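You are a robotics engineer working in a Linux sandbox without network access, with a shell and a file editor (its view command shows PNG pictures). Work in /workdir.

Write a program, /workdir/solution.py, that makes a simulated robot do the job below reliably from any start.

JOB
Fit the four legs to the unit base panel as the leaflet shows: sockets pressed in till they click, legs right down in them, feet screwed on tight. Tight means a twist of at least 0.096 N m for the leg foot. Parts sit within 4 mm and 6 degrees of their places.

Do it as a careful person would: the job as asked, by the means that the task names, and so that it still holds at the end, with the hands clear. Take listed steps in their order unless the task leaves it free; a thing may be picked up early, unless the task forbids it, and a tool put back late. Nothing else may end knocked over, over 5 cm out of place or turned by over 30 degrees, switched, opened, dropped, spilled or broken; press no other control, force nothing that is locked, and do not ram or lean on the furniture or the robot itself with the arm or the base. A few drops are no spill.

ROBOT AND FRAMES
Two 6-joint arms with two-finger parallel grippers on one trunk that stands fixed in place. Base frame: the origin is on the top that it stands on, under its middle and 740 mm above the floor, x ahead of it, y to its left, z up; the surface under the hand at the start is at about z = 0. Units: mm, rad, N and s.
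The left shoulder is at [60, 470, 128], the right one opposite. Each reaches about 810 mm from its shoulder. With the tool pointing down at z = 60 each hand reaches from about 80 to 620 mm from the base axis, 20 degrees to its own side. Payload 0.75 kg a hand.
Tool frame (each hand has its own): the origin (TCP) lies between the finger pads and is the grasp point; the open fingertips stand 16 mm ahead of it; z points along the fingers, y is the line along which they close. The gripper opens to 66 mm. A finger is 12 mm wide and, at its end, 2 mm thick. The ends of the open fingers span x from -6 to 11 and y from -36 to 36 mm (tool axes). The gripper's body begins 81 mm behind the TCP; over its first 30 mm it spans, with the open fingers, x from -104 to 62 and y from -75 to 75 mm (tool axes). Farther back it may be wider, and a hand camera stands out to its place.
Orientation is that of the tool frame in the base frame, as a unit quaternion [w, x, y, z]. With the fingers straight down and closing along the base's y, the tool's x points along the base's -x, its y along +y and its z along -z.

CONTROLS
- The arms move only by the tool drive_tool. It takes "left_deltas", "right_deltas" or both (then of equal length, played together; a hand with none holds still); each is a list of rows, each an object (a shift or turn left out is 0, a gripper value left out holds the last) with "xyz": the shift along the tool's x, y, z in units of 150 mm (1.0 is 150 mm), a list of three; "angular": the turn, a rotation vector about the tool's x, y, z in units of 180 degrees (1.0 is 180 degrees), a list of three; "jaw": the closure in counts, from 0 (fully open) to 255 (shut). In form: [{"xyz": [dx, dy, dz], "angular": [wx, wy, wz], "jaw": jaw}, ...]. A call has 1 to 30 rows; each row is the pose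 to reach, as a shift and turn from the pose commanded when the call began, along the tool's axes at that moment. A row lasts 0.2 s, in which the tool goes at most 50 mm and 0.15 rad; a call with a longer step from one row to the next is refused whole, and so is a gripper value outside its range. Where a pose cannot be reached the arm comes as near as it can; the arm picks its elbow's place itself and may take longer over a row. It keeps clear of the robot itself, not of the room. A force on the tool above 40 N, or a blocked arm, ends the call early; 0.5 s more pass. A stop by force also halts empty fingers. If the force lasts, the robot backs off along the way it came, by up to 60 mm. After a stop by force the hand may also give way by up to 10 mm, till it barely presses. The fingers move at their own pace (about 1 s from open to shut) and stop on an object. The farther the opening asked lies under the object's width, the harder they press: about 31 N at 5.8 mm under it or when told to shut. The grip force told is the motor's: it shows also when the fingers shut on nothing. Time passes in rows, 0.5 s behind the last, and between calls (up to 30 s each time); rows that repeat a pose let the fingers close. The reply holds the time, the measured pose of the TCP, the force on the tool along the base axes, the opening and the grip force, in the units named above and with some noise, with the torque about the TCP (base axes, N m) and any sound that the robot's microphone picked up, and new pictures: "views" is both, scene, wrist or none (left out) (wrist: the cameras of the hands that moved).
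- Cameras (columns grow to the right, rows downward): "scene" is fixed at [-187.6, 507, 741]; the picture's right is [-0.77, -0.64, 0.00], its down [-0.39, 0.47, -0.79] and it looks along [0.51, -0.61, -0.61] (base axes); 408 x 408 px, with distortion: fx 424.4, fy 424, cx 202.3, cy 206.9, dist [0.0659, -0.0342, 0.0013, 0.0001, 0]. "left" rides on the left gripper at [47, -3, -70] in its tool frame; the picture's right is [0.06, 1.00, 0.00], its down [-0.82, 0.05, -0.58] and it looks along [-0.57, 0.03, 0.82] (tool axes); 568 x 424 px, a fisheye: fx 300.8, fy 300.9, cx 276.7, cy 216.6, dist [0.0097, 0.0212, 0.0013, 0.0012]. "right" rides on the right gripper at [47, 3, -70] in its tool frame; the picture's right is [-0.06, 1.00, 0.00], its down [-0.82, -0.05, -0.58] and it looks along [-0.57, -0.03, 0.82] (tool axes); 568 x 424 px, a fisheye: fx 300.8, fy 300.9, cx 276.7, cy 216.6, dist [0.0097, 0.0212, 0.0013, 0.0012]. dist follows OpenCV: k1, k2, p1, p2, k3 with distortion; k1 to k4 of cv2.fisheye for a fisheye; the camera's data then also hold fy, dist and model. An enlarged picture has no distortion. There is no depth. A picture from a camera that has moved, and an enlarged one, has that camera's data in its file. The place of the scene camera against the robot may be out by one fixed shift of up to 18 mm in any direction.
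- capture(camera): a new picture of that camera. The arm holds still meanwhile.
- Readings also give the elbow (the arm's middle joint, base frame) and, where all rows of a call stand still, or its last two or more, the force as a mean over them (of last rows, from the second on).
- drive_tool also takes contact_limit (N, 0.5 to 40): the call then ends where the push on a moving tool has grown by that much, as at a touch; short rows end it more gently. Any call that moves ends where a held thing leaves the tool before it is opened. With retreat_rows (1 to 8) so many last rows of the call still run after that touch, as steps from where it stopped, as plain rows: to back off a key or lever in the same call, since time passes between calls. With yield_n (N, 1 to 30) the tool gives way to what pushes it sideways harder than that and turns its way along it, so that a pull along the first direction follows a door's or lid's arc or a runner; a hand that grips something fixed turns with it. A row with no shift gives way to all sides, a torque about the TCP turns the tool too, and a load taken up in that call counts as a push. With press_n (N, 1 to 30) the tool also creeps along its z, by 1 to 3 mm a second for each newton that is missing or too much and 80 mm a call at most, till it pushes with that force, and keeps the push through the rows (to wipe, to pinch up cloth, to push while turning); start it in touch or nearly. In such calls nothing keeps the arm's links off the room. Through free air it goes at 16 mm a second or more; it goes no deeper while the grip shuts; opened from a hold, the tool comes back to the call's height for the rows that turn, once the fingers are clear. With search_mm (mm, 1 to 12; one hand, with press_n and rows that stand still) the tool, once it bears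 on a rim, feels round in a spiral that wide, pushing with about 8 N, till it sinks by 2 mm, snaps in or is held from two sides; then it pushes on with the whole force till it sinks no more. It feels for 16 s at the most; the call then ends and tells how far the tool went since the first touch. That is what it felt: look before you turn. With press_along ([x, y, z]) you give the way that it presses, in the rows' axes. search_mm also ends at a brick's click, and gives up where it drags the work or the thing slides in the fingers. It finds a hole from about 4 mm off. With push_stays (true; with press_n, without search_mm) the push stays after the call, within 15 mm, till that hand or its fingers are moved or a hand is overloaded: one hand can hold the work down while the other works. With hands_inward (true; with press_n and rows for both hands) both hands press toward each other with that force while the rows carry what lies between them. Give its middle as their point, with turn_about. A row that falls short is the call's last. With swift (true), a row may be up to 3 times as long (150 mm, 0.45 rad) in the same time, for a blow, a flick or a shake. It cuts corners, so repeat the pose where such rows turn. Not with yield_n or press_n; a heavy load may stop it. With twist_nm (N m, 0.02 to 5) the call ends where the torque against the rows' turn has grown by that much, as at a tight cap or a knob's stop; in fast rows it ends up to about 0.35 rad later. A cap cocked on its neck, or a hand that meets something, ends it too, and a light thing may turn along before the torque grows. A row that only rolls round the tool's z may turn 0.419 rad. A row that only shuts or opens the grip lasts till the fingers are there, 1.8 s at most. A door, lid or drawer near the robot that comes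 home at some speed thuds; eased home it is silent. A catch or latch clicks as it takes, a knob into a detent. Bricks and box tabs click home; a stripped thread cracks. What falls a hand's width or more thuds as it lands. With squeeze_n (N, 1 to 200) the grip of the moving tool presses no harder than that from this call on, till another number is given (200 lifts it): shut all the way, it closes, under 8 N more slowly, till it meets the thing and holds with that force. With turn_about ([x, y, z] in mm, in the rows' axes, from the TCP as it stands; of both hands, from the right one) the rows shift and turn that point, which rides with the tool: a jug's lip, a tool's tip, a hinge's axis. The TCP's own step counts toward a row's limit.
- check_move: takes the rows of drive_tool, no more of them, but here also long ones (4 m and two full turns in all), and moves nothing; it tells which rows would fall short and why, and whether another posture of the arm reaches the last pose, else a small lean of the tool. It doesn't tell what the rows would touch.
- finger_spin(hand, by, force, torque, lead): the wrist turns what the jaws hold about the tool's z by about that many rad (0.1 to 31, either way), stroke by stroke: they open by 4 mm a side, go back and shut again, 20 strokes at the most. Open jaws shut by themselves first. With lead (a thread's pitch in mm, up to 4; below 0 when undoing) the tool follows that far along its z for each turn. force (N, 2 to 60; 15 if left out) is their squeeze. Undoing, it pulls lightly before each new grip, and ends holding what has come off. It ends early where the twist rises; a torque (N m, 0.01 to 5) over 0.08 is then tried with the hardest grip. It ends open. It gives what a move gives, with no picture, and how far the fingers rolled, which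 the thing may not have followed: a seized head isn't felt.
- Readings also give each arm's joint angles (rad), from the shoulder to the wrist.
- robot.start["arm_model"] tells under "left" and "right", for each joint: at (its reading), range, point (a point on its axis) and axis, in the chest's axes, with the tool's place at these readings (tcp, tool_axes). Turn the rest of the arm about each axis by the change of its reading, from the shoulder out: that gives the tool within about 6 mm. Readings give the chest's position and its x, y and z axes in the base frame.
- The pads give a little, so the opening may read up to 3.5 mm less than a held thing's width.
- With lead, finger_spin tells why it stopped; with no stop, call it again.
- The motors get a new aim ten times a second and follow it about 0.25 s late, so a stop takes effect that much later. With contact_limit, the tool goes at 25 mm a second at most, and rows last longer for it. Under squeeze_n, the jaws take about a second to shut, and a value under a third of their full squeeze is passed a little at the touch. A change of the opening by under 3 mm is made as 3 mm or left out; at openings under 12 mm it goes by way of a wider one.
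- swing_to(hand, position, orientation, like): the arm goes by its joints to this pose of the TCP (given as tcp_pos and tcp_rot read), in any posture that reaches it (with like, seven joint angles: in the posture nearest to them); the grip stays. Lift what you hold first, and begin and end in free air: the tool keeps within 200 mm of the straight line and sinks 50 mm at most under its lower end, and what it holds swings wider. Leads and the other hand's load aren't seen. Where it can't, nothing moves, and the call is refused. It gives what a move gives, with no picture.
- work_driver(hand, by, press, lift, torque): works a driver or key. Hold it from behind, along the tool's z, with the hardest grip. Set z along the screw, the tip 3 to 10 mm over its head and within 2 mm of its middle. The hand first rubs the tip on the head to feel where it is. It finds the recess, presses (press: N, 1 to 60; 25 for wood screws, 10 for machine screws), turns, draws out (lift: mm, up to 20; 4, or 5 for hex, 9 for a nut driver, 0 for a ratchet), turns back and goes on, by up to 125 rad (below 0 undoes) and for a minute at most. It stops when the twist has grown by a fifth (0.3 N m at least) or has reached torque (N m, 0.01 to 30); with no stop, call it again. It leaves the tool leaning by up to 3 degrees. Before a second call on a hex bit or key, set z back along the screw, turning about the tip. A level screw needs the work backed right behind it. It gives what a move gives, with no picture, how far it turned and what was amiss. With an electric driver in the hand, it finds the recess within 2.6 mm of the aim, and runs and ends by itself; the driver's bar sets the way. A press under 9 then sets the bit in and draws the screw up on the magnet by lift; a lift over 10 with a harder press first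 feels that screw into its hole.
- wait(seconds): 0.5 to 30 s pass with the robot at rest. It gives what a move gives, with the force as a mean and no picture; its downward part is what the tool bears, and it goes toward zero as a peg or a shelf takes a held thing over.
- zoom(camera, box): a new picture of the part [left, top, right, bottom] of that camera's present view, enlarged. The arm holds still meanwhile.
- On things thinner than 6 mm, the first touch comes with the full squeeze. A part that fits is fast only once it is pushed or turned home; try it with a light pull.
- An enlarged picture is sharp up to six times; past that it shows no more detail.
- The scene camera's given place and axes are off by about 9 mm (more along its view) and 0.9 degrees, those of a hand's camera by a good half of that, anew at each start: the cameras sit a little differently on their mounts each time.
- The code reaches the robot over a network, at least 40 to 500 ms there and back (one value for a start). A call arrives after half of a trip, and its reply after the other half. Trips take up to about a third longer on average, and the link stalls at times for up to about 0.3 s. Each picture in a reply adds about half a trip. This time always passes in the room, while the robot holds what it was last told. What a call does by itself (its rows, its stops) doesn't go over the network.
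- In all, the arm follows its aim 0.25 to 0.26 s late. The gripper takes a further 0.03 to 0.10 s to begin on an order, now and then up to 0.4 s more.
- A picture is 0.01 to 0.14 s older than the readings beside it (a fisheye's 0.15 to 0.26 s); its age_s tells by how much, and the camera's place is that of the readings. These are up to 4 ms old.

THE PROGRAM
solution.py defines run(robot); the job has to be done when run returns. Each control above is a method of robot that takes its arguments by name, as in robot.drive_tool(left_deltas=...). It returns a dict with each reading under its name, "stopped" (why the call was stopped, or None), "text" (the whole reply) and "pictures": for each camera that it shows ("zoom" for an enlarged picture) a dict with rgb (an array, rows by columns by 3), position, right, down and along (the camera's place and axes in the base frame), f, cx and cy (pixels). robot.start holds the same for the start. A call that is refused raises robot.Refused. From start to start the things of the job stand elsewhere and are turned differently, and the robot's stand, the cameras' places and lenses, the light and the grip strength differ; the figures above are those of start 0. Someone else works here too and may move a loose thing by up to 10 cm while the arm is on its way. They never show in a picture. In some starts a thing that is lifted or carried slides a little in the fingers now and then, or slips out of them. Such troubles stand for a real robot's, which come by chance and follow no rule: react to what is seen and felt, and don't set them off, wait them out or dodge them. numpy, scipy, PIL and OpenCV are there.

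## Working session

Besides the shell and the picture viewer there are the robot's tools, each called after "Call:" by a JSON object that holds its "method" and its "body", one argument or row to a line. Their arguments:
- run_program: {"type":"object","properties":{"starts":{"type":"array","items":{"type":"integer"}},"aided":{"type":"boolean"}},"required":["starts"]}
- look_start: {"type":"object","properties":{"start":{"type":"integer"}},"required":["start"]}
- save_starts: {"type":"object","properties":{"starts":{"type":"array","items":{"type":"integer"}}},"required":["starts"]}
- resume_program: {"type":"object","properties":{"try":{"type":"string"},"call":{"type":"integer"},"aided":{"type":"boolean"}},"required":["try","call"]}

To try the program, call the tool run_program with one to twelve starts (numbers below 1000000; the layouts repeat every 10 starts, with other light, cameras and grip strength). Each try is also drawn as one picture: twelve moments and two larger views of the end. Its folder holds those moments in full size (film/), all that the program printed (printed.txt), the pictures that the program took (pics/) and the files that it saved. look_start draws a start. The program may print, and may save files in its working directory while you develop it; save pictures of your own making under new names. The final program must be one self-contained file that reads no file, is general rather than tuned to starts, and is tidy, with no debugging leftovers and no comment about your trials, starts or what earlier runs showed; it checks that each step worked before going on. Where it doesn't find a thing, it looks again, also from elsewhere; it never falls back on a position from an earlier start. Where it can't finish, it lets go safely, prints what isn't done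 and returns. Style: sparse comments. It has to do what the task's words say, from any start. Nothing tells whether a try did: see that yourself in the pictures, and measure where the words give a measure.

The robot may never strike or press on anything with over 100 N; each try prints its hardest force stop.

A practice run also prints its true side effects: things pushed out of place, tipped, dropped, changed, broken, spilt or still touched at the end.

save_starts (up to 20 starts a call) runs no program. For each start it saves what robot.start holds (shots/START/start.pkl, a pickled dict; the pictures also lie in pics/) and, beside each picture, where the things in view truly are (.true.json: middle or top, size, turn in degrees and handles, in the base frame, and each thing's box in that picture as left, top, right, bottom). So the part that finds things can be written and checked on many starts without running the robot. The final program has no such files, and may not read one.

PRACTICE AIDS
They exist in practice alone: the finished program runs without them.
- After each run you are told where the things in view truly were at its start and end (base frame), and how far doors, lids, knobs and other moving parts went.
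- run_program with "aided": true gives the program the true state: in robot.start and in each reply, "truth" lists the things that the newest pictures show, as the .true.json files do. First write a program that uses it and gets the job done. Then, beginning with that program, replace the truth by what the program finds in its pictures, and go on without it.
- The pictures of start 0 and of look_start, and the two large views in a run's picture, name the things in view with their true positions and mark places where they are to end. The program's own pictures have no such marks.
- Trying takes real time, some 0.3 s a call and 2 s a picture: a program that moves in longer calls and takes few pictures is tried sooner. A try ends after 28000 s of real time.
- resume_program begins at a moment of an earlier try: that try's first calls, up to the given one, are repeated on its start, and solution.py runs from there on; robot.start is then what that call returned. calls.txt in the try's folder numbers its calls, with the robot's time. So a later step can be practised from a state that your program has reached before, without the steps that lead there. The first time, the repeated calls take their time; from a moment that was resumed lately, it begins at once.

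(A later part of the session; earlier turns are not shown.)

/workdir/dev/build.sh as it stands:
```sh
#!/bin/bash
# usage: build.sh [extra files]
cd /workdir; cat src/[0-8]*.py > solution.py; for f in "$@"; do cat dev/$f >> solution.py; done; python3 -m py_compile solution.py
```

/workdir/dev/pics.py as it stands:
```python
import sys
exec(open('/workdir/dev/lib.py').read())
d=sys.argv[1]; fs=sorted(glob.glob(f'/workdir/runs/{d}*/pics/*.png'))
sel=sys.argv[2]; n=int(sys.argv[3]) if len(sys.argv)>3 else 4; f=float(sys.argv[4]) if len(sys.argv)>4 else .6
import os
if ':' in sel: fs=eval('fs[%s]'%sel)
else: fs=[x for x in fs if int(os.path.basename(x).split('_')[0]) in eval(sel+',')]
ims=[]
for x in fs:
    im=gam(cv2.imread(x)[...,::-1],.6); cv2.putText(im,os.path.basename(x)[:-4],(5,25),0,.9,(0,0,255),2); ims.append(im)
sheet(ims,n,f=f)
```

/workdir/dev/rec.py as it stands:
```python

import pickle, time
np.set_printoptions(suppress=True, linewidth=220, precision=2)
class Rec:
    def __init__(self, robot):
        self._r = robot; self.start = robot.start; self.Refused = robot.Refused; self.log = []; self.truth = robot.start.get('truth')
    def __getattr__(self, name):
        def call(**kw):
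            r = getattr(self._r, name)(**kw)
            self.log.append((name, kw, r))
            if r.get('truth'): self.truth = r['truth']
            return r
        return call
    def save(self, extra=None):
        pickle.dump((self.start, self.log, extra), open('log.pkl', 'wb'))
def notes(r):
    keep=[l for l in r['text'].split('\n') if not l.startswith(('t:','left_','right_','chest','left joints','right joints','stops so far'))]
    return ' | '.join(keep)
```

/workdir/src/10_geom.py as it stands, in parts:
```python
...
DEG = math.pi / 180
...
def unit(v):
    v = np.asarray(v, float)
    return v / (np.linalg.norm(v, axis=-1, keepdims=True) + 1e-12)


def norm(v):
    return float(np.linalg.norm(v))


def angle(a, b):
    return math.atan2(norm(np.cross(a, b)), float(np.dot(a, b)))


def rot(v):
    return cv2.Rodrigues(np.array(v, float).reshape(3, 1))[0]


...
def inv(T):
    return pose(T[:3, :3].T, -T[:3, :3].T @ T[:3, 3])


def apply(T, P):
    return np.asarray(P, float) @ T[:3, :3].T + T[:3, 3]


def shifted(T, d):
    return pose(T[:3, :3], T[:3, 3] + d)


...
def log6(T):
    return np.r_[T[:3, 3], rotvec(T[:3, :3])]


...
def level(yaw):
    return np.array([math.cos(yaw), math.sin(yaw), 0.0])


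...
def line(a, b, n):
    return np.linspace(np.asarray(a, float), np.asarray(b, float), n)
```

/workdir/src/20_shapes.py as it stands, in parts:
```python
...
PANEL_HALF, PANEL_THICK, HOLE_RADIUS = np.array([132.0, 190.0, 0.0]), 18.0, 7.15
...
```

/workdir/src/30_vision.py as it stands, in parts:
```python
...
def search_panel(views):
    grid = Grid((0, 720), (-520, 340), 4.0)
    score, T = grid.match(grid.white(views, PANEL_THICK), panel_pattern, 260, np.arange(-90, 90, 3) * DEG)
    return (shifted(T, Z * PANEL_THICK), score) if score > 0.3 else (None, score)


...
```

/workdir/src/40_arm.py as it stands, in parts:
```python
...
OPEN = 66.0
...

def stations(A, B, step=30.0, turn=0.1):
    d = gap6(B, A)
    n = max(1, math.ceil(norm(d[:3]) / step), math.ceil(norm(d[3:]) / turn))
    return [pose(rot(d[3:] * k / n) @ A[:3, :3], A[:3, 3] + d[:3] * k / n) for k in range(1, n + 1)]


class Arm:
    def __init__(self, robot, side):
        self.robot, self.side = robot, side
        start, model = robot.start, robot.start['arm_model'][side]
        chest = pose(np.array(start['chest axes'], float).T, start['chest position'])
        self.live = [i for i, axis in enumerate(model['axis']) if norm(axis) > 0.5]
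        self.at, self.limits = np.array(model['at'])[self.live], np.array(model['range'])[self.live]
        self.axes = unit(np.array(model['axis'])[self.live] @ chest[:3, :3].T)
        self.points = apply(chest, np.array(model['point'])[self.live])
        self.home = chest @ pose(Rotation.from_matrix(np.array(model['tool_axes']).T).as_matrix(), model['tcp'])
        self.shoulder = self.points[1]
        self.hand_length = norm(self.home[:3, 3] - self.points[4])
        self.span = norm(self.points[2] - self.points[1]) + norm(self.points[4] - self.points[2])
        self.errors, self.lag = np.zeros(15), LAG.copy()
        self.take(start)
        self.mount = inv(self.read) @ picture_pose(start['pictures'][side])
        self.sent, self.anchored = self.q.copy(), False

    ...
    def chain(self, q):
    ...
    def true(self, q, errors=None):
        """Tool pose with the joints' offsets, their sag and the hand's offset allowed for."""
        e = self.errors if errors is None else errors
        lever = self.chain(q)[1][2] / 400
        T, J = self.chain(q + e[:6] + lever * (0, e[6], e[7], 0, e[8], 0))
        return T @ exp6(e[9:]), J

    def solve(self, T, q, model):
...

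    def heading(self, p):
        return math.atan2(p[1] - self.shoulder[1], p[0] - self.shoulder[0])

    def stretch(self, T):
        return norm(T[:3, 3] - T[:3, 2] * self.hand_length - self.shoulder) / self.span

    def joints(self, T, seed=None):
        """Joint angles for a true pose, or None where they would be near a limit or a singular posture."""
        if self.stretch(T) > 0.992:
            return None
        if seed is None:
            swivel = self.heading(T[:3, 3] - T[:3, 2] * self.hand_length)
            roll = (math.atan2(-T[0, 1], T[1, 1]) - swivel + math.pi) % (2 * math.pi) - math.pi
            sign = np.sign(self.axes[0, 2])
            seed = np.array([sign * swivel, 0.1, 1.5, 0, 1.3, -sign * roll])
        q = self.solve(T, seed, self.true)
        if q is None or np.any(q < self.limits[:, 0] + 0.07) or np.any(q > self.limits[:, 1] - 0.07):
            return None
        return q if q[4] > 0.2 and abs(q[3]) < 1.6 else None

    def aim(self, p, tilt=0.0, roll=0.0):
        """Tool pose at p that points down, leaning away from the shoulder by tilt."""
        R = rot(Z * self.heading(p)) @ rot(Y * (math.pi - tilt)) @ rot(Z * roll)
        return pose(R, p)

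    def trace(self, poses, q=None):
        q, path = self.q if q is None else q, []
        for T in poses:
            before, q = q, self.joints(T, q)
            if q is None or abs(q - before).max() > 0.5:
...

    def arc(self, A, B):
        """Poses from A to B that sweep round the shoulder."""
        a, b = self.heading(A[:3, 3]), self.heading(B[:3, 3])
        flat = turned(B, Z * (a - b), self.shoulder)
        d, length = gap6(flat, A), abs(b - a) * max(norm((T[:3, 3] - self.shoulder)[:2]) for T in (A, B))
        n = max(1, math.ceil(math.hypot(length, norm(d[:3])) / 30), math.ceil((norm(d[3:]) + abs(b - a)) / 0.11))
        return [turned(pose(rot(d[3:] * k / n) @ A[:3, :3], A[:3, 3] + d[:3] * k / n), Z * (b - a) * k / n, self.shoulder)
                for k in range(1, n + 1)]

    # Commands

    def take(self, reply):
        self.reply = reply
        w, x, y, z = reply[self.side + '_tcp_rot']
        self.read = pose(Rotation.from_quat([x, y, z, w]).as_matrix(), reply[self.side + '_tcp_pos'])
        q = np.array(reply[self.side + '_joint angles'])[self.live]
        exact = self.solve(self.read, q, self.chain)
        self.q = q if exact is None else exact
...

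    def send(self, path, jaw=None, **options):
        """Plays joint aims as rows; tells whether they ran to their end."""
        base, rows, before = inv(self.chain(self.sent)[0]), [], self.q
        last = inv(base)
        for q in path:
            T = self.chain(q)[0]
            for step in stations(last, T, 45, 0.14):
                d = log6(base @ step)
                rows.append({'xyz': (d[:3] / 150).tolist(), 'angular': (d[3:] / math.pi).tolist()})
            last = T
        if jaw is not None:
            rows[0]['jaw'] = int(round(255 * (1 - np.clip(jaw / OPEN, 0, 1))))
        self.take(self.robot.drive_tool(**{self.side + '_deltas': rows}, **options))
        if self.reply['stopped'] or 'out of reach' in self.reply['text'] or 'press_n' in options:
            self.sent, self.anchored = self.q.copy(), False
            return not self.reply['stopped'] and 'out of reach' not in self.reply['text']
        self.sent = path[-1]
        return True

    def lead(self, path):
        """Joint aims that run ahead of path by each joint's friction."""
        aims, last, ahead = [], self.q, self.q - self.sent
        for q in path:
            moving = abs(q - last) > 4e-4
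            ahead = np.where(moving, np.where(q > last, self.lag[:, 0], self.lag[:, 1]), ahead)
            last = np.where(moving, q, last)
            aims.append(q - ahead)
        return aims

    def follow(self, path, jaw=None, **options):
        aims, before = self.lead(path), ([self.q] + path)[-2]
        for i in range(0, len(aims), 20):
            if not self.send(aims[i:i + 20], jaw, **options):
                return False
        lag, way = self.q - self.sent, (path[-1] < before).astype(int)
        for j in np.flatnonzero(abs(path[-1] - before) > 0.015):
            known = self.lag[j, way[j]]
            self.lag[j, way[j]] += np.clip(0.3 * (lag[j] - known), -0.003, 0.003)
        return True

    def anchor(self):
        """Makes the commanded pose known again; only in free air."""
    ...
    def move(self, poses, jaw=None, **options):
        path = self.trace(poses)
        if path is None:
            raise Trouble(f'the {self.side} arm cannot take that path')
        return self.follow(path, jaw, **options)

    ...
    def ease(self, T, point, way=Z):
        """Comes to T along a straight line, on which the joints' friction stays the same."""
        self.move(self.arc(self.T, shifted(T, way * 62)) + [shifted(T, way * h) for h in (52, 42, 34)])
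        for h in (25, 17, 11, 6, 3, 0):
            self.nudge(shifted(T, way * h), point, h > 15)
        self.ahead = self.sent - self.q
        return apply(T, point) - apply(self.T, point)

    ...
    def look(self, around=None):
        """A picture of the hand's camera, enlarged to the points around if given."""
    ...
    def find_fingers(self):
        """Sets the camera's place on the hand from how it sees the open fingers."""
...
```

```bash
cd /workdir; ls runs | tail -1; cat runs/010*/printed.txt | cut -c1-250 | head -50
```

```text
010_start0
open      219.8 tcp [319.7 -14.1 147.8] cmd- [ 0.1 -0.1  3.2] F [-3.5, -6.5, 0.1] M [0.28, -0.13, 0.0] w 65.5 0.0  
shut      226.6 tcp [319.5 -14.7 146.9] cmd- [0.3 1.  8.7] F [-1.1, -1.9, 2.7] M [-0.23, 0.09, 0.0] w 51.9 30.9  
load      227.5 tcp [319.3 -14.5 146.5] cmd- [-0.8 -1.3 -7.6] F [1.1, -2.2, 11.3] M [0.14, -0.02, 0.05] w 51.9 31.1  
turn      230.4 tcp [318.  -13.4 145.9] cmd- [ 0.6 -2.3 -7. ] F [-4.2, -5.5, 7.8] M [0.36, -0.12, 0.09] w 51.9 31.2  
turn      233.1 tcp [315.8 -11.7 145.3] cmd- [ 2.9 -4.  -6.4] F [-6.6, -8.3, 5.7] M [0.71, 0.04, 0.1] w 51.9 31.0  
turn      235.9 tcp [320.2 -11.7 143.7] cmd- [-1.4 -4.2 -4.7] F [-0.9, -3.5, 4.8] M [1.03, -0.48, 0.08] w 51.7 30.8  
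6 q6 1.79446657770842 [(' leg', [322.0, -14.0, 71.0], -47.0, 0), ('foot', [322.0, -14.0, 131.0], 118.0, 0), ('cket', [322.0, -14.0, 28.0], -106.0, 0), ('anel', [402.0, -154.0, 9.0], -90.0, 0)]
shut      246.3 tcp [320.3 -11.5 143. ] cmd- [-0.1  0.5  8.5] F [-0.1, -0.5, 3.3] M [-0.22, 0.12, 0.01] w 51.3 31.3  
load      247.2 tcp [320.2 -11.6 142.6] cmd- [ -1.7  -2.  -13.4] F [8.6, 13.5, 23.7] M [-0.27, 0.14, 0.06] w 51.3 31.3  
turn      250.0 tcp [320.  -12.  141.9] cmd- [ -1.4  -1.4 -12.7] F [4.2, 6.2, 17.9] M [-0.1, 0.16, 0.03] w 51.3 31.3  
turn      252.8 tcp [320.1 -12.5 141.2] cmd- [ -1.3  -0.9 -12. ] F [-6.0, -11.9, 9.0] M [0.36, -0.18, 0.04] w 51.3 30.5  
turn      255.7 tcp [320.3 -12.2 140.4] cmd- [ -1.5  -1.4 -11.2] F [2.7, 2.4, 16.7] M [0.1, 0.09, 0.06] w 51.3 30.5  
10 q6 1.7970314445039237 [(' leg', [322.0, -14.0, 71.0], -52.0, 0), ('foot', [322.0, -14.0, 129.0], -88.0, 0), ('cket', [322.0, -14.0, 28.0], -106.0, 0), ('anel', [402.0, -154.0, 9.0], -90.0, 0)]
shut      266.4 tcp [319.9 -12.4 139.1] cmd- [0.5 0.9 9.1] F [-3.5, -4.7, -0.3] M [0.04, -0.07, 0.06] w 50.8 30.8  
load      267.3 tcp [319.5 -12.4 138.5] cmd- [ -2.2  -3.1 -18.8] F [10.4, 16.6, 25.9] M [-0.17, -0.07, -0.02] w 50.8 31.1  
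turn      270.0 tcp [319.8 -12.5 137.8] cmd- [ -2.4  -2.9 -18.1] F [8.5, 13.7, 26.2] M [-0.2, 0.26, 0.06] w 50.7 30.2  
turn      272.8 tcp [318.4 -11.8 137.3] cmd- [ -0.9  -3.6 -17.6] F [9.7, 17.0, 26.4] M [-0.14, 0.31, 0.06] w 50.7 31.5  
turn      275.5 tcp [320.5 -13.  135.8] cmd- [ -2.9  -2.6 -16.1] F [-2.6, -7.7, 13.5] M [0.68, -0.25, 0.04] w 50.7 30.7  
14 q6 1.7911038793175107 [(' leg', [322.0, -15.0, 71.0], -57.0, 0), ('foot', [322.0, -15.0, 127.0], 66.0, 0), ('cket', [322.0, -14.0, 28.0], -106.0, 0), ('anel', [402.0, -154.0, 9.0], -90.0, 0)]
shut      286.1 tcp [320.5 -13.1 133.6] cmd- [ 0.1  0.9 10. ] F [-6.0, -9.9, 0.4] M [0.23, -0.2, 0.0] w 49.8 31.1  
load      287.1 tcp [319.8 -12.9 132.7] cmd- [ -2.1  -3.5 -18.5] F [4.1, 7.1, 22.2] M [0.08, -0.28, -0.01] w 49.8 31.1  
turn      289.9 tcp [319.7 -12.9 131.9] cmd- [ -1.9  -3.4 -17.7] F [2.6, 1.2, 17.7] M [0.41, -0.09, 0.04] w 49.8 31.1  
turn      292.7 tcp [317.8 -12.7 131.3] cmd- [  0.2  -3.6 -17.1] F [2.8, 7.1, 21.2] M [-0.14, 0.25, 0.07] w 49.8 31.3  
turn      295.4 tcp [319.5 -12.6 129.6] cmd- [ -1.5  -3.9 -15.4] F [6.6, 12.2, 22.4] M [0.02, 0.16, 0.06] w 49.5 30.5  
14 q6 1.791555322157279 [(' leg', [322.0, -15.0, 71.0], -61.0, 0), ('foot', [322.0, -15.0, 125.0], -140.0, 0), ('cket', [322.0, -14.0, 28.0], -106.0, 0), ('anel', [402.0, -154.0, 9.0], -90.0, 0)]
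shut      306.1 tcp [319.2 -12.4 128.3] cmd- [0.4 0.7 9.1] F [-0.8, -2.3, 1.0] M [-0.02, -0.02, -0.01] w 49.5 30.8  
load      307.0 tcp [318.9 -12.8 127.9] cmd- [ -2.6  -3.1 -19. ] F [2.2, 4.8, 22.4] M [0.28, -0.11, 0.01] w 49.5 31.4  
turn      309.7 tcp [319.  -12.8 126.9] cmd- [ -2.6  -3.  -18. ] F [5.0, 8.8, 22.0] M [-0.09, 0.12, 0.04] w 49.1 30.0  
turn      312.4 tcp [317.4 -12.1 126.4] cmd- [ -0.8  -3.7 -17.5] F [2.1, 3.9, 20.0] M [-0.13, 0.31, 0.03] w 49.1 30.8  
turn      315.3 tcp [319.  -12.2 124.4] cmd- [ -2.4  -3.8 -15.5] F [0.7, -2.1, 14.1] M [0.62, -0.27, 0.03] w 49.0 29.8  
14 q6 1.7875307559992664 [(' leg', [322.0, -15.0, 71.0], -65.0, 0), ('foot', [322.0, -15.0, 122.0], 14.0, 0), ('cket', [322.0, -14.0, 28.0], -106.0, 0), ('anel', [402.0, -155.0, 9.0], -90.0, 0)]
shut      326.2 tcp [319.3 -11.8 122.7] cmd- [-0.1  0.5  9.5] F [-0.8, -1.3, 2.5] M [-0.07, 0.01, 0.02] w 48.6 30.4  
load      327.1 tcp [318.6 -12.6 120.6] cmd- [ -3.2  -4.1 -23. ] F [8.0, 15.6, 30.7] M [-0.39, 0.16, -0.01] w 48.6 30.6  
turn      329.9 tcp [318.1 -12.8 118.2] cmd- [ -2.6  -3.8 -20.6] F [6.0, 10.4, 26.1] M [-0.41, 0.08, 0.16] w 47.8 27.9  
turn      334.3 tcp [316.6 -12.2 117.1] cmd- [ -1.   -4.4 -19.5] F [-1.0, -3.1, 18.0] M [0.17, 0.05, 0.16] w 47.4 26.7  
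turn      338.0 tcp [318.  -13.1 115.4] cmd- [ -2.3  -3.7 -17.8] F [-6.7, -13.2, 13.0] M [0.48, -0.17, 0.18] w 47.1 26.3  
18 q6 1.7863114407047298 [(' leg', [322.0, -15.0, 71.0], 166.0, 0), ('foot', [322.0, -15.0, 122.0], 171.0, 0), ('cket', [322.0, -15.0, 28.0], -119.0, 0), ('anel', [402.0, -155.0, 9.0], -90.0, 0)]
shut      348.6 tcp [317.5 -13.4 113.1] cmd- [ 0.8  1.4 10.1] F [-1.4, -3.5, -0.9] M [0.12, -0.13, 0.02] w 45.9 31.1  
load      349.8 tcp [316.7 -13.9 111.6] cmd- [ -3.4  -4.9 -23.3] F [11.6, 19.7, 29.3] M [-0.28, -0.01, 0.01] w 45.7 30.8  
turn      352.1 tcp [316.1 -12.5 111.1] cmd- [-0. -0.  0.] F [0.8, 1.4, 3.0] M [-0.26, 0.15, -0.04] w 45.4 29.6 stopped in row 4 (right hand): the torque grew by the amount asked; the commanded pose is now the measured one stopped in row 4 (right han
18 q6 -1.4182476269444717 [(' leg', [322.0, -14.0, 71.0], 144.0, 0), ('foot', [322.0, -14.0, 122.0], 149.0, 0), ('cket', [322.0, -15.0, 28.0], -122.0, 0), ('anel', [402.0, -155.0, 9.0], -90.0, 0)]
```

```bash
cd /workdir; python3 - <<'E'
import pickle,numpy as np
st=pickle.load(open('shots/0/start.pkl','rb'))
for s in ('left','right'):
    m=st['arm_model'][s]
    for k in m: print(s,k,np.round(m[k],3).tolist() if not isinstance(m[k],str) else m[k])
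E
python3 dev/pics.py 009 :12 4 .6
```

```text
left at [0.001, -0.069, 0.0, 1.729, -0.002, 1.49, -0.004]
left range [[-3.054, 3.054], [-1.815, 1.222], [0.0, 0.0], [0.035, 3.107], [-3.054, 3.054], [-1.833, 2.199], [-3.054, 3.054]]
left point [[60.0, 470.0, -48.0], [60.0, 470.0, 0.0], [60.0, 470.0, 0.0], [98.8, 470.0, 303.4], [298.0, 469.8, 285.5], [397.6, 469.8, 276.5], [396.6, 470.0, 171.7]]
left axis [[0.0, 0.0, -1.0], [0.001, 1.0, 0.0], [0.0, 0.0, 0.0], [0.001, 1.0, 0.0], [-0.996, 0.001, 0.09], [0.001, 1.0, 0.002], [0.009, -0.002, 1.0]]Traceback (most recent call last):
  File "<stdin>", line 5, in <module>
    return _wrapfunc(a, 'round', decimals=decimals, out=out)
    return _wrapit(obj, method, *args, **kwds)
    result = getattr(arr, method)(*args, **kwds)
numpy._core._exceptions._UFuncOutputCastingError: Cannot cast ufunc 'multiply' output from dtype('float64') to dtype('bool') with casting rule 'same_kind'
```

View /workdir/v/z.png

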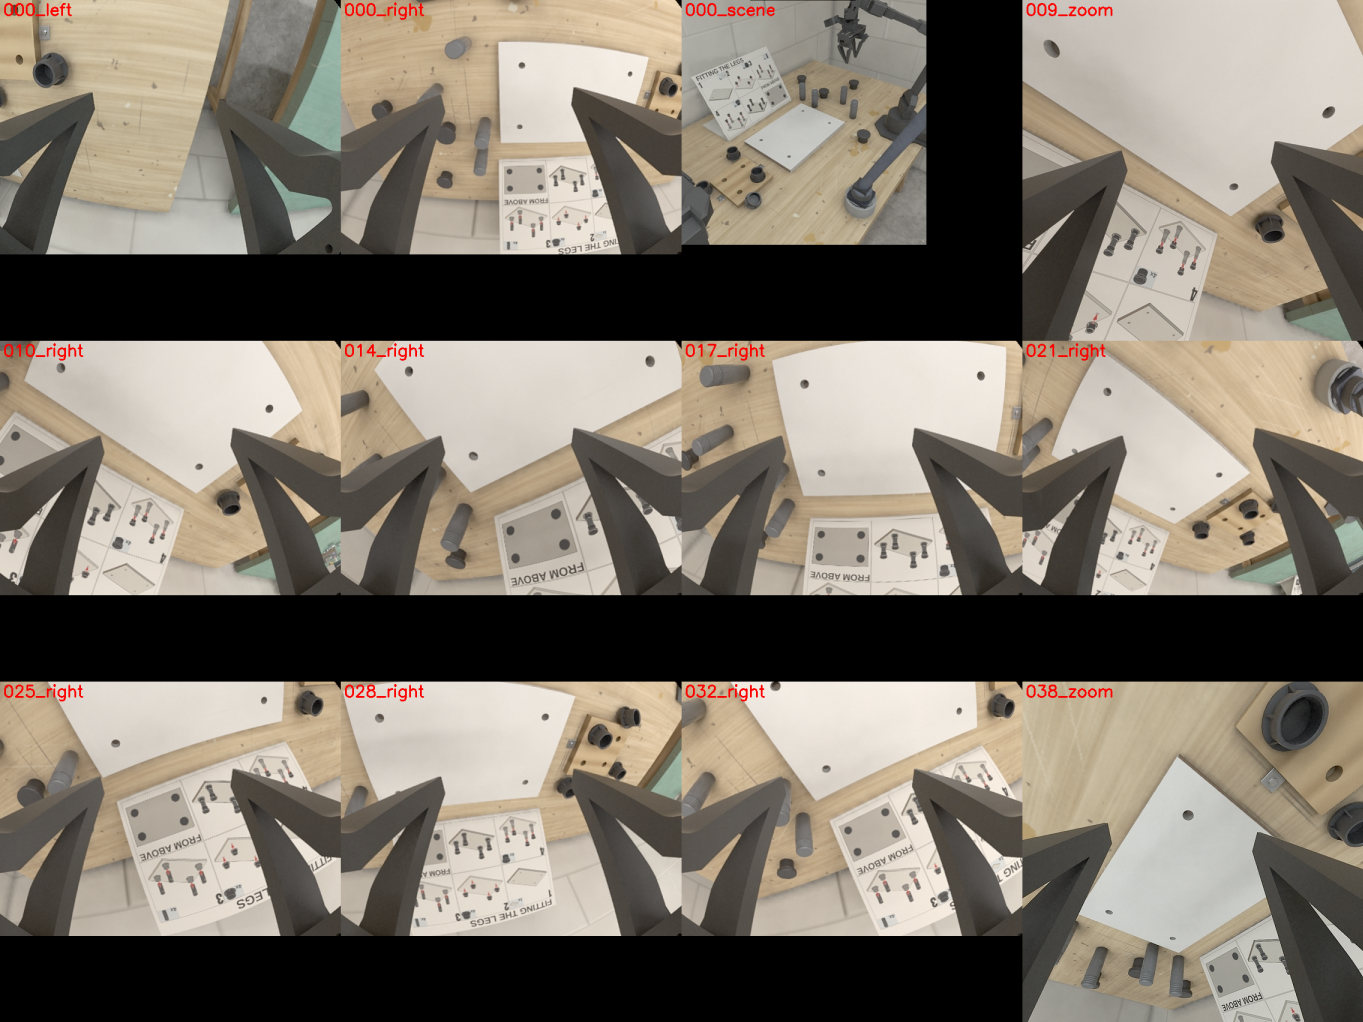

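```bash
cd /workdir; python3 - <<'E'
s=open('src/40_arm.py').read()
a=s.index("    def heading("); b=s.index("    def aim(")
s=s[:a]+'''    def heading(self, p):
        return math.atan2(p[1] - self.shoulder[1], p[0] - self.shoulder[0])

    def wrist(self, T):
        return T[:3, 3] - T[:3, 2] * self.hand_length

    def stretch(self, T):
        return norm(self.wrist(T) - self.shoulder) / (self.upper + self.fore)

    def rough(self, T):
        """Joint angles for a pose without the arm's errors, or None near a limit or a singular posture."""
        out, swivel = self.wrist(T) - self.shoulder, self.heading(self.wrist(T))
        if not 0.3 < self.stretch(T) < 0.995:
            return None
        bend = math.acos((out @ out - self.upper ** 2 - self.fore ** 2) / (2 * self.upper * self.fore))
        lean = angle(out, Z) - math.atan2(self.fore * math.sin(bend), self.upper + self.fore * math.cos(bend))
        R = rot(-Y * (lean + bend)) @ rot(-Z * swivel) @ T[:3, :3]
        return self.allowed(self.signs * (swivel, lean - self.crook, bend + self.crook, math.atan2(R[1, 2], R[0, 2]),
                                          angle(R[:, 2], Z), math.atan2(R[2, 1], -R[2, 0])))

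    def allowed(self, q):
        inside = q is not None and np.all(q > self.limits[:, 0] + 0.06) and np.all(q < self.limits[:, 1] - 0.06)
        return q if inside and q[4] > 0.2 and abs(q[3]) < 1.9 and q[2] > self.crook + 0.25 else None

    def joints(self, T, seed=None):
        seed = self.rough(T) if seed is None else seed
        return None if seed is None else self.allowed(self.solve(T, seed, self.true))

'''+s[b:]
s=s.replace("""        self.span = norm(self.points[2] - self.points[1]) + norm(self.points[4] - self.points[2])
""","""        upper, fore = self.points[2] - self.points[1], self.points[4] - self.points[2]
        self.upper, self.fore = norm(upper), norm(fore)
        self.crook = self.at[2] - angle(upper, fore)
        self.signs = np.sign([self.axes[0, 2], 1, 1, self.axes[3] @ fore, 1, self.axes[5] @ self.home[:3, 2]])
""")
a=s.index("    def arc("); b=s.index("    # Commands")
s=s[:a]+'''    def between(self, corners):
        """Joint angles in short steps along straight lines through the corners."""
        path = []
        for a, b in zip(corners, corners[1:]):
            speed = self.chain((a + b) / 2)[1] @ (b - a)
            n = max(1, norm(speed[:3]) / 32, norm(speed[3:]) / 0.11, abs(b - a).max() / 0.12)
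            path += list(line(a, b, math.ceil(n) + 1)[1:])
        return path

'''+s[b:]
a=s.index("    def send("); b=s.index("    def lead(")
s=s[:a]+'''    def send(self, path, jaw=None, **options):
        """Plays joint aims as rows; tells whether they ran to their end."""
        base = self.chain(self.sent)[0]
        poses = [base]
        for q in path:
            poses += stations(poses[-1], self.chain(q)[0])
        for i in range(0, len(poses) - 1, 30):
            steps = [log6(inv(poses[i]) @ T) for T in poses[i + 1:i + 31]]
            rows = [{'xyz': (d[:3] / 150).tolist(), 'angular': (d[3:] / math.pi).tolist()} for d in steps]
            if jaw is not None:
                rows[0]['jaw'] = int(round(255 * (1 - np.clip(jaw / OPEN, 0, 1))))
            self.take(self.robot.drive_tool(**{self.side + '_deltas': rows}, **options))
            if self.reply['stopped'] or 'out of reach' in self.reply['text']:
                self.sent, self.anchored = self.q.copy(), False
                return False
        self.sent = path[-1]
        return True

'''+s[b:]
s=s.replace("def stations(A, B, step=30.0, turn=0.1):","def stations(A, B, step=45.0, turn=0.14):")
s=s.replace('''        aims, before = self.lead(path), ([self.q] + path)[-2]
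        for i in range(0, len(aims), 20):
            if not self.send(aims[i:i + 20], jaw, **options):
                return False
''','''        before = ([self.q] + path)[-2]
        if not self.send(self.lead(path), jaw, **options):
            return False
''')
s=s.replace("self.move(self.arc(self.T, shifted(T, way * 62)) + [shifted(T, way * h) for h in (52, 42, 34)])","self.move(stations(self.T, shifted(T, way * 56), 15) + [shifted(T, way * h) for h in (44, 34)])")
open('src/40_arm.py','w').write(s)
E
cat > src/35_room.py <<'E'

# ---------------------------------------------------------------- the room

LEAFLET_HALF, LEAFLET_DEPTH, LEAFLET_HEIGHT = 210.0, 195.0, 265.0
# The hand as balls (x, y, z, radius) in the tool frame; for the fingers y is counted from the pad.
FINGER_BALLS = np.array([(x, y, z, r) for x in (-1, 7) for y, z, r in ((1, 14, 2), (2, 7, 3), (3, 0, 4), (4, -10, 5), (6, -22, 7))]
                        + [(4, 13, -37, 15), (4, 23, -56, 24)])
BODY_BALLS = np.array([(x, y, z, 20) for x in np.linspace(-84, 42, 5) for y in np.linspace(-55, 55, 4) for z in (-101, -128)]
                      + [(47, 0, -80, 22), (0, 0, -160, 55), (0, 0, -205, 55)])


def hand_balls(opening):
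    fingers = FINGER_BALLS + (0, opening / 2, 0, 0)
    return np.vstack([fingers, fingers * (1, -1, 1, 1), BODY_BALLS])


def box_distance(P, low, high):
    out = np.maximum(low - P, P - high)
    return np.linalg.norm(np.maximum(out, 0), axis=-1) + np.minimum(out.max(-1), 0)


class Part:
    def __init__(self, shape, T):
        self.shape, self.T = shape, T
        self.hole, self.done, self.failures = None, False, 0

    @property
    def middle(self):
        return apply(self.T, self.shape.middle)


class Room:
    def __init__(self):
        self.panel, self.leaflet, self.parts = None, None, []
        self.unknown = True

    def distance(self, P, skip=()):
        d = [P[..., 2] - 150 * self.unknown, np.hypot(P[..., 0] - 20, P[..., 1]) - 60]
        if self.panel is not None:
            d.append(box_distance(apply(inv(self.panel), P), -PANEL_HALF - Z * 100, PANEL_HALF))
        if self.leaflet is not None:
            Q = apply(inv(self.leaflet), P)
            box = box_distance(Q, np.array([0, -LEAFLET_HALF, -99]), np.array([LEAFLET_DEPTH, LEAFLET_HALF, LEAFLET_HEIGHT]))
            d.append(np.maximum(box, Q @ unit([-1, 0, 0.6])))
        low, high = P.reshape(-1, 3).min(0) - 130, P.reshape(-1, 3).max(0) + 130
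        for part in self.parts:
            if part not in skip and np.all((part.middle > low) & (part.middle < high)):
                d.append(part.shape.distance(apply(inv(part.T), P)))
        return np.min(d, 0)

    def clearance(self, poses, balls, skip=()):
        """For each tool pose, the least gap between the balls and anything else."""
        poses = np.array(poses)
        P = balls[:, :3] @ poses[:, :3, :3].transpose(0, 2, 1) + poses[:, None, :3, 3]
        return (self.distance(P, skip) - balls[:, 3]).min(1)
E
cat > dev/exp7.py <<'E'
def travel(a,room,q):
    a.anchor()
    balls=hand_balls(a.width); best=None
    for up in (0,.1,.2,.35,.5):
        u=np.array([0,-up,0,0,0,0]); path=a.between([a.q,a.q+u,q+u,q] if up else [a.q,q])
        c=room.clearance([a.true(x)[0] for x in [a.q]+path],balls)
        if c.min()>=min(30,c[0],c[-1])-3: break
    if not a.follow(path): print('stopped',notes(a.reply))
def run(robot):
    robot=Rec(robot); room=Room(); out={}
    try:
        arms=[Arm(robot,s) for s in ('right','left')]
        def home(a): travel(a,room,a.joints(a.aim(a.shoulder*[1,1,0]+[260,0,270])))
        for a in arms: home(a)
        for a in arms:
            S=a.shoulder*[1,1,0]; sg=-np.sign(S[1]); shots=[]
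            print(a.side,a.rough(a.T)-a.q,a.crook,a.signs)
            def shoot():
                a.send([a.sent]); v=a.look(); shots.append((a.q,v)); return v
            for k,(h,r,z,tilt,roll) in enumerate([(-22,240,280,-.38,0),(-25,440,225,-.2,0),(0,440,225,-.2,.5),(22,240,280,-.38,0),(25,440,225,-.2,-.6),(62,440,225,-.2,0),(68,240,280,-.38,0)]):
                T=a.aim(S+level(sg*h*DEG)*r+Z*z,tilt,roll*sg); q=a.joints(T)
                if q is None: print('no reach',k); continue
                travel(a,room,q)
                if k==0:
                    a.send([a.sent]); print('fingers',a.find_fingers())
                shoot()
            if room.panel is None:
                room.panel,score=search_panel([v for q,v in shots]); print('panel',score,log6(room.panel))
            rng=np.random.default_rng(1); c=room.panel[:3,3]; n=0
            while n<5:
                p=c*[1,1,0]+[rng.uniform(-220,110),-sg*rng.uniform(-80,330),rng.uniform(190,260)]
                T=a.aim(p,rng.uniform(-.35,.6),(-1.2,-.6,0,.6,1.2)[n]); cam=T@a.mount
                q=a.joints(T)
                if q is not None and angle(c-cam[:3,3],cam[:3,2]-.2*cam[:3,1])<.45:
                    travel(a,room,q); shoot(); n+=1
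            out[a.side]=(a.mount,[q for q,v in shots])
            home(a)
    finally:
        robot.save(out)
E
dev/build.sh rec.py exp7.py
```

```text
(no output)
```

Call:
{"method": "run_program", "body": {
  "starts": [2,3,6,7],
  "aided": true
}}

```text
start 2: the program ran to its end; ended at 125 s after 82 calls; force stops 0; side effects: none; picture: runs/011_start2/film.png
truly, at the start (base frame, mm): unit leg middle [227.0, -432.0, 48.0], turned -118.0 degrees; unit leg middle [355.0, -399.0, 48.0], turned 173.0 degrees; unit leg middle [426.0, -377.0, 48.0], turned -100.0 degrees; unit leg middle [604.0, -337.0, 48.0], turned -77.0 degrees; leg socket middle [422.0, 222.0, 28.0], turned -90.0 degrees; leg foot middle [202.0, -580.0, 21.0], turned 84.0 degrees; leg socket middle [422.0, 138.0, 28.0], turned -90.0 degrees; leg foot middle [139.0, -276.0, 21.0], turned -113.0 degrees; leg socket middle [192.0, 240.0, 22.0], turned -131.0 degrees; leg foot middle [459.0, -481.0, 21.0], turned 156.0 degrees; leg socket middle [338.0, 138.0, 28.0], turned -90.0 degrees; leg foot middle [434.0, -619.0, 21.0], turned -167.0 degrees; unit base panel middle [400.0, -150.0, 9.0], turned -90.0 degrees; leaflet middle [698.0, -58.0, 133.0], turned -97.0 degrees
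truly, at the end (base frame, mm): unit leg middle [227.0, -432.0, 48.0], turned -118.0 degrees; unit leg middle [355.0, -399.0, 48.0], turned 173.0 degrees; unit leg middle [426.0, -377.0, 48.0], turned -100.0 degrees; unit leg middle [604.0, -337.0, 48.0], turned -77.0 degrees; leg socket middle [422.0, 222.0, 28.0], turned -90.0 degrees; leg foot middle [202.0, -580.0, 21.0], turned 84.0 degrees; leg socket middle [422.0, 138.0, 28.0], turned -90.0 degrees; leg foot middle [139.0, -276.0, 21.0], turned -113.0 degrees; leg socket middle [192.0, 240.0, 22.0], turned -131.0 degrees; leg foot middle [459.0, -481.0, 21.0], turned 156.0 degrees; leg socket middle [338.0, 138.0, 28.0], turned -90.0 degrees; leg foot middle [434.0, -619.0, 21.0], turned -167.0 degrees; unit base panel middle [400.0, -150.0, 9.0], turned -90.0 degrees
right [-0. -0.  0.  0. -0.  0.] 0.1961577913042416 [1. 1. 1. 1. 1. 1.]
fingers True
panel 0.7283357381820679 [ 388.   -156.     18.      0.      0.      0.05]
left [ 0. -0.  0. -0. -0.  0.] 0.1962259648334837 [-1.  1.  1. -1.  1. -1.]
fingers True

start 3: the program ran to its end; ended at 92 s after 82 calls; force stops 0; side effects: none; picture: runs/011_start3/film.png
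truly, at the start (base frame, mm): unit leg middle [165.0, -298.0, 48.0], turned -123.0 degrees; unit leg middle [380.0, -447.0, 48.0], turned -68.0 degrees; unit leg middle [415.0, -386.0, 48.0], turned 92.0 degrees; unit leg middle [490.0, -405.0, 48.0], turned -150.0 degrees; leg socket middle [528.0, 110.0, 22.0], turned 168.0 degrees; leg foot middle [198.0, -459.0, 21.0], turned 25.0 degrees; leg socket middle [422.0, 138.0, 28.0], turned -90.0 degrees; leg foot middle [705.0, -360.0, 21.0], turned 14.0 degrees; leg socket middle [338.0, 222.0, 28.0], turned -90.0 degrees; leg foot middle [401.0, -577.0, 21.0], turned -80.0 degrees; leg socket middle [338.0, 138.0, 28.0], turned -90.0 degrees; leg foot middle [670.0, -554.0, 21.0], turned 111.0 degrees; unit base panel middle [400.0, -150.0, 9.0], turned -90.0 degrees
truly, at the end (base frame, mm): unit leg middle [165.0, -298.0, 48.0], turned -123.0 degrees; unit leg middle [380.0, -447.0, 48.0], turned -68.0 degrees; unit leg middle [415.0, -386.0, 48.0], turned 92.0 degrees; unit leg middle [490.0, -405.0, 48.0], turned -150.0 degrees; leg socket middle [528.0, 110.0, 22.0], turned 168.0 degrees; leg foot middle [198.0, -459.0, 21.0], turned 25.0 degrees; leg socket middle [422.0, 138.0, 28.0], turned -90.0 degrees; leg foot middle [705.0, -360.0, 21.0], turned 14.0 degrees; leg socket middle [338.0, 222.0, 28.0], turned -90.0 degrees; leg foot middle [401.0, -577.0, 21.0], turned -80.0 degrees; leg socket middle [338.0, 138.0, 28.0], turned -90.0 degrees; leg foot middle [670.0, -554.0, 21.0], turned 111.0 degrees; unit base panel middle [400.0, -150.0, 9.0], turned -90.0 degrees
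right [-0. -0.  0.  0. -0.  0.] 0.1962299043254947 [1. 1. 1. 1. 1. 1.]
fingers True
panel 0.8234249353408813 [ 400. -156.   18.    0.    0.    0.]
left [-0. -0.  0. -0. -0.  0.] 0.19602135207466165 [-1.  1.  1. -1.  1. -1.]
fingers True

start 6: the program ran to its end; ended at 99 s after 82 calls; force stops 0; side effects: none; picture: runs/011_start6/film.png
truly, at the start (base frame, mm): unit leg middle [134.0, -322.0, 48.0], turned -169.0 degrees; unit leg middle [351.0, -395.0, 48.0], turned -82.0 degrees; unit leg middle [505.0, -333.0, 48.0], turned 151.0 degrees; unit leg middle [572.0, -308.0, 48.0], turned -151.0 degrees; leg socket middle [445.0, 339.0, 22.0], turned -98.0 degrees; leg foot middle [493.0, -436.0, 21.0], turned 91.0 degrees; leg socket middle [461.0, 130.0, 22.0], turned 169.0 degrees; leg foot middle [217.0, -371.0, 21.0], turned 28.0 degrees; leg socket middle [153.0, 149.0, 22.0], turned -20.0 degrees; leg foot middle [297.0, -518.0, 21.0], turned -110.0 degrees; leg socket middle [266.0, 180.0, 22.0], turned 128.0 degrees; leg foot middle [494.0, -559.0, 21.0], turned -135.0 degrees; unit base panel middle [400.0, -100.0, 9.0], turned -90.0 degrees
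truly, at the end (base frame, mm): unit leg middle [134.0, -322.0, 48.0], turned -169.0 degrees; unit leg middle [351.0, -395.0, 48.0], turned -82.0 degrees; unit leg middle [505.0, -333.0, 48.0], turned 151.0 degrees; unit leg middle [572.0, -308.0, 48.0], turned -151.0 degrees; leg socket middle [445.0, 339.0, 22.0], turned -98.0 degrees; leg foot middle [493.0, -436.0, 21.0], turned 91.0 degrees; leg socket middle [461.0, 130.0, 22.0], turned 169.0 degrees; leg foot middle [217.0, -371.0, 21.0], turned 28.0 degrees; leg socket middle [153.0, 149.0, 22.0], turned -20.0 degrees; leg foot middle [297.0, -518.0, 21.0], turned -110.0 degrees; leg socket middle [266.0, 180.0, 22.0], turned 128.0 degrees; leg foot middle [494.0, -559.0, 21.0], turned -135.0 degrees
right [-0. -0.  0.  0. -0.  0.] 0.19599443384501036 [1. 1. 1. 1. 1. 1.]
fingers True
panel 0.7018100619316101 [ 392. -112.   18.    0.    0.    0.]
left [ 0. -0.  0. -0. -0.  0.] 0.1957673821134458 [-1.  1.  1. -1.  1. -1.]
fingers True

start 7: the program ran to its end; ended at 108 s after 82 calls; force stops 0; side effects: none; picture: runs/011_start7/film.png
truly, at the start (base frame, mm): unit leg middle [61.0, -328.0, 48.0], turned -172.0 degrees; unit leg middle [269.0, -408.0, 48.0], turned 168.0 degrees; unit leg middle [384.0, -418.0, 48.0], turned -102.0 degrees; unit leg middle [439.0, -407.0, 48.0], turned -96.0 degrees; leg socket middle [372.0, 222.0, 28.0], turned -90.0 degrees; leg foot middle [241.0, -530.0, 21.0], turned 90.0 degrees; leg socket middle [372.0, 138.0, 28.0], turned -90.0 degrees; leg foot middle [152.0, -230.0, 21.0], turned -56.0 degrees; leg socket middle [164.0, 198.0, 22.0], turned 167.0 degrees; leg foot middle [487.0, -497.0, 21.0], turned -47.0 degrees; leg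 socket middle [288.0, 138.0, 28.0], turned -90.0 degrees; leg foot middle [350.0, -642.0, 21.0], turned 95.0 degrees
truly, at the end (base frame, mm): unit leg middle [61.0, -328.0, 48.0], turned -172.0 degrees; unit leg middle [269.0, -408.0, 48.0], turned 168.0 degrees; unit leg middle [384.0, -418.0, 48.0], turned -102.0 degrees; unit leg middle [439.0, -407.0, 48.0], turned -96.0 degrees; leg socket middle [372.0, 222.0, 28.0], turned -90.0 degrees; leg foot middle [241.0, -530.0, 21.0], turned 90.0 degrees; leg socket middle [372.0, 138.0, 28.0], turned -90.0 degrees; leg foot middle [152.0, -230.0, 21.0], turned -56.0 degrees; leg socket middle [164.0, 198.0, 22.0], turned 167.0 degrees; leg foot middle [487.0, -497.0, 21.0], turned -47.0 degrees; leg socket middle [288.0, 138.0, 28.0], turned -90.0 degrees; leg foot middle [350.0, -642.0, 21.0], turned 95.0 degrees; unit base panel middle [350.0, -150.0, 9.0], turned -90.0 degrees
right [-0. -0.  0. -0. -0.  0.] 0.19600217936075515 [1. 1. 1. 1. 1. 1.]
fingers True
panel 0.6513850688934326 [ 352.   -132.     18.      0.      0.      0.05]
left [ 0. -0.  0.  0. -0.  0.] 0.1958755055462782 [-1.  1.  1. -1.  1. -1.]
fingers True
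```

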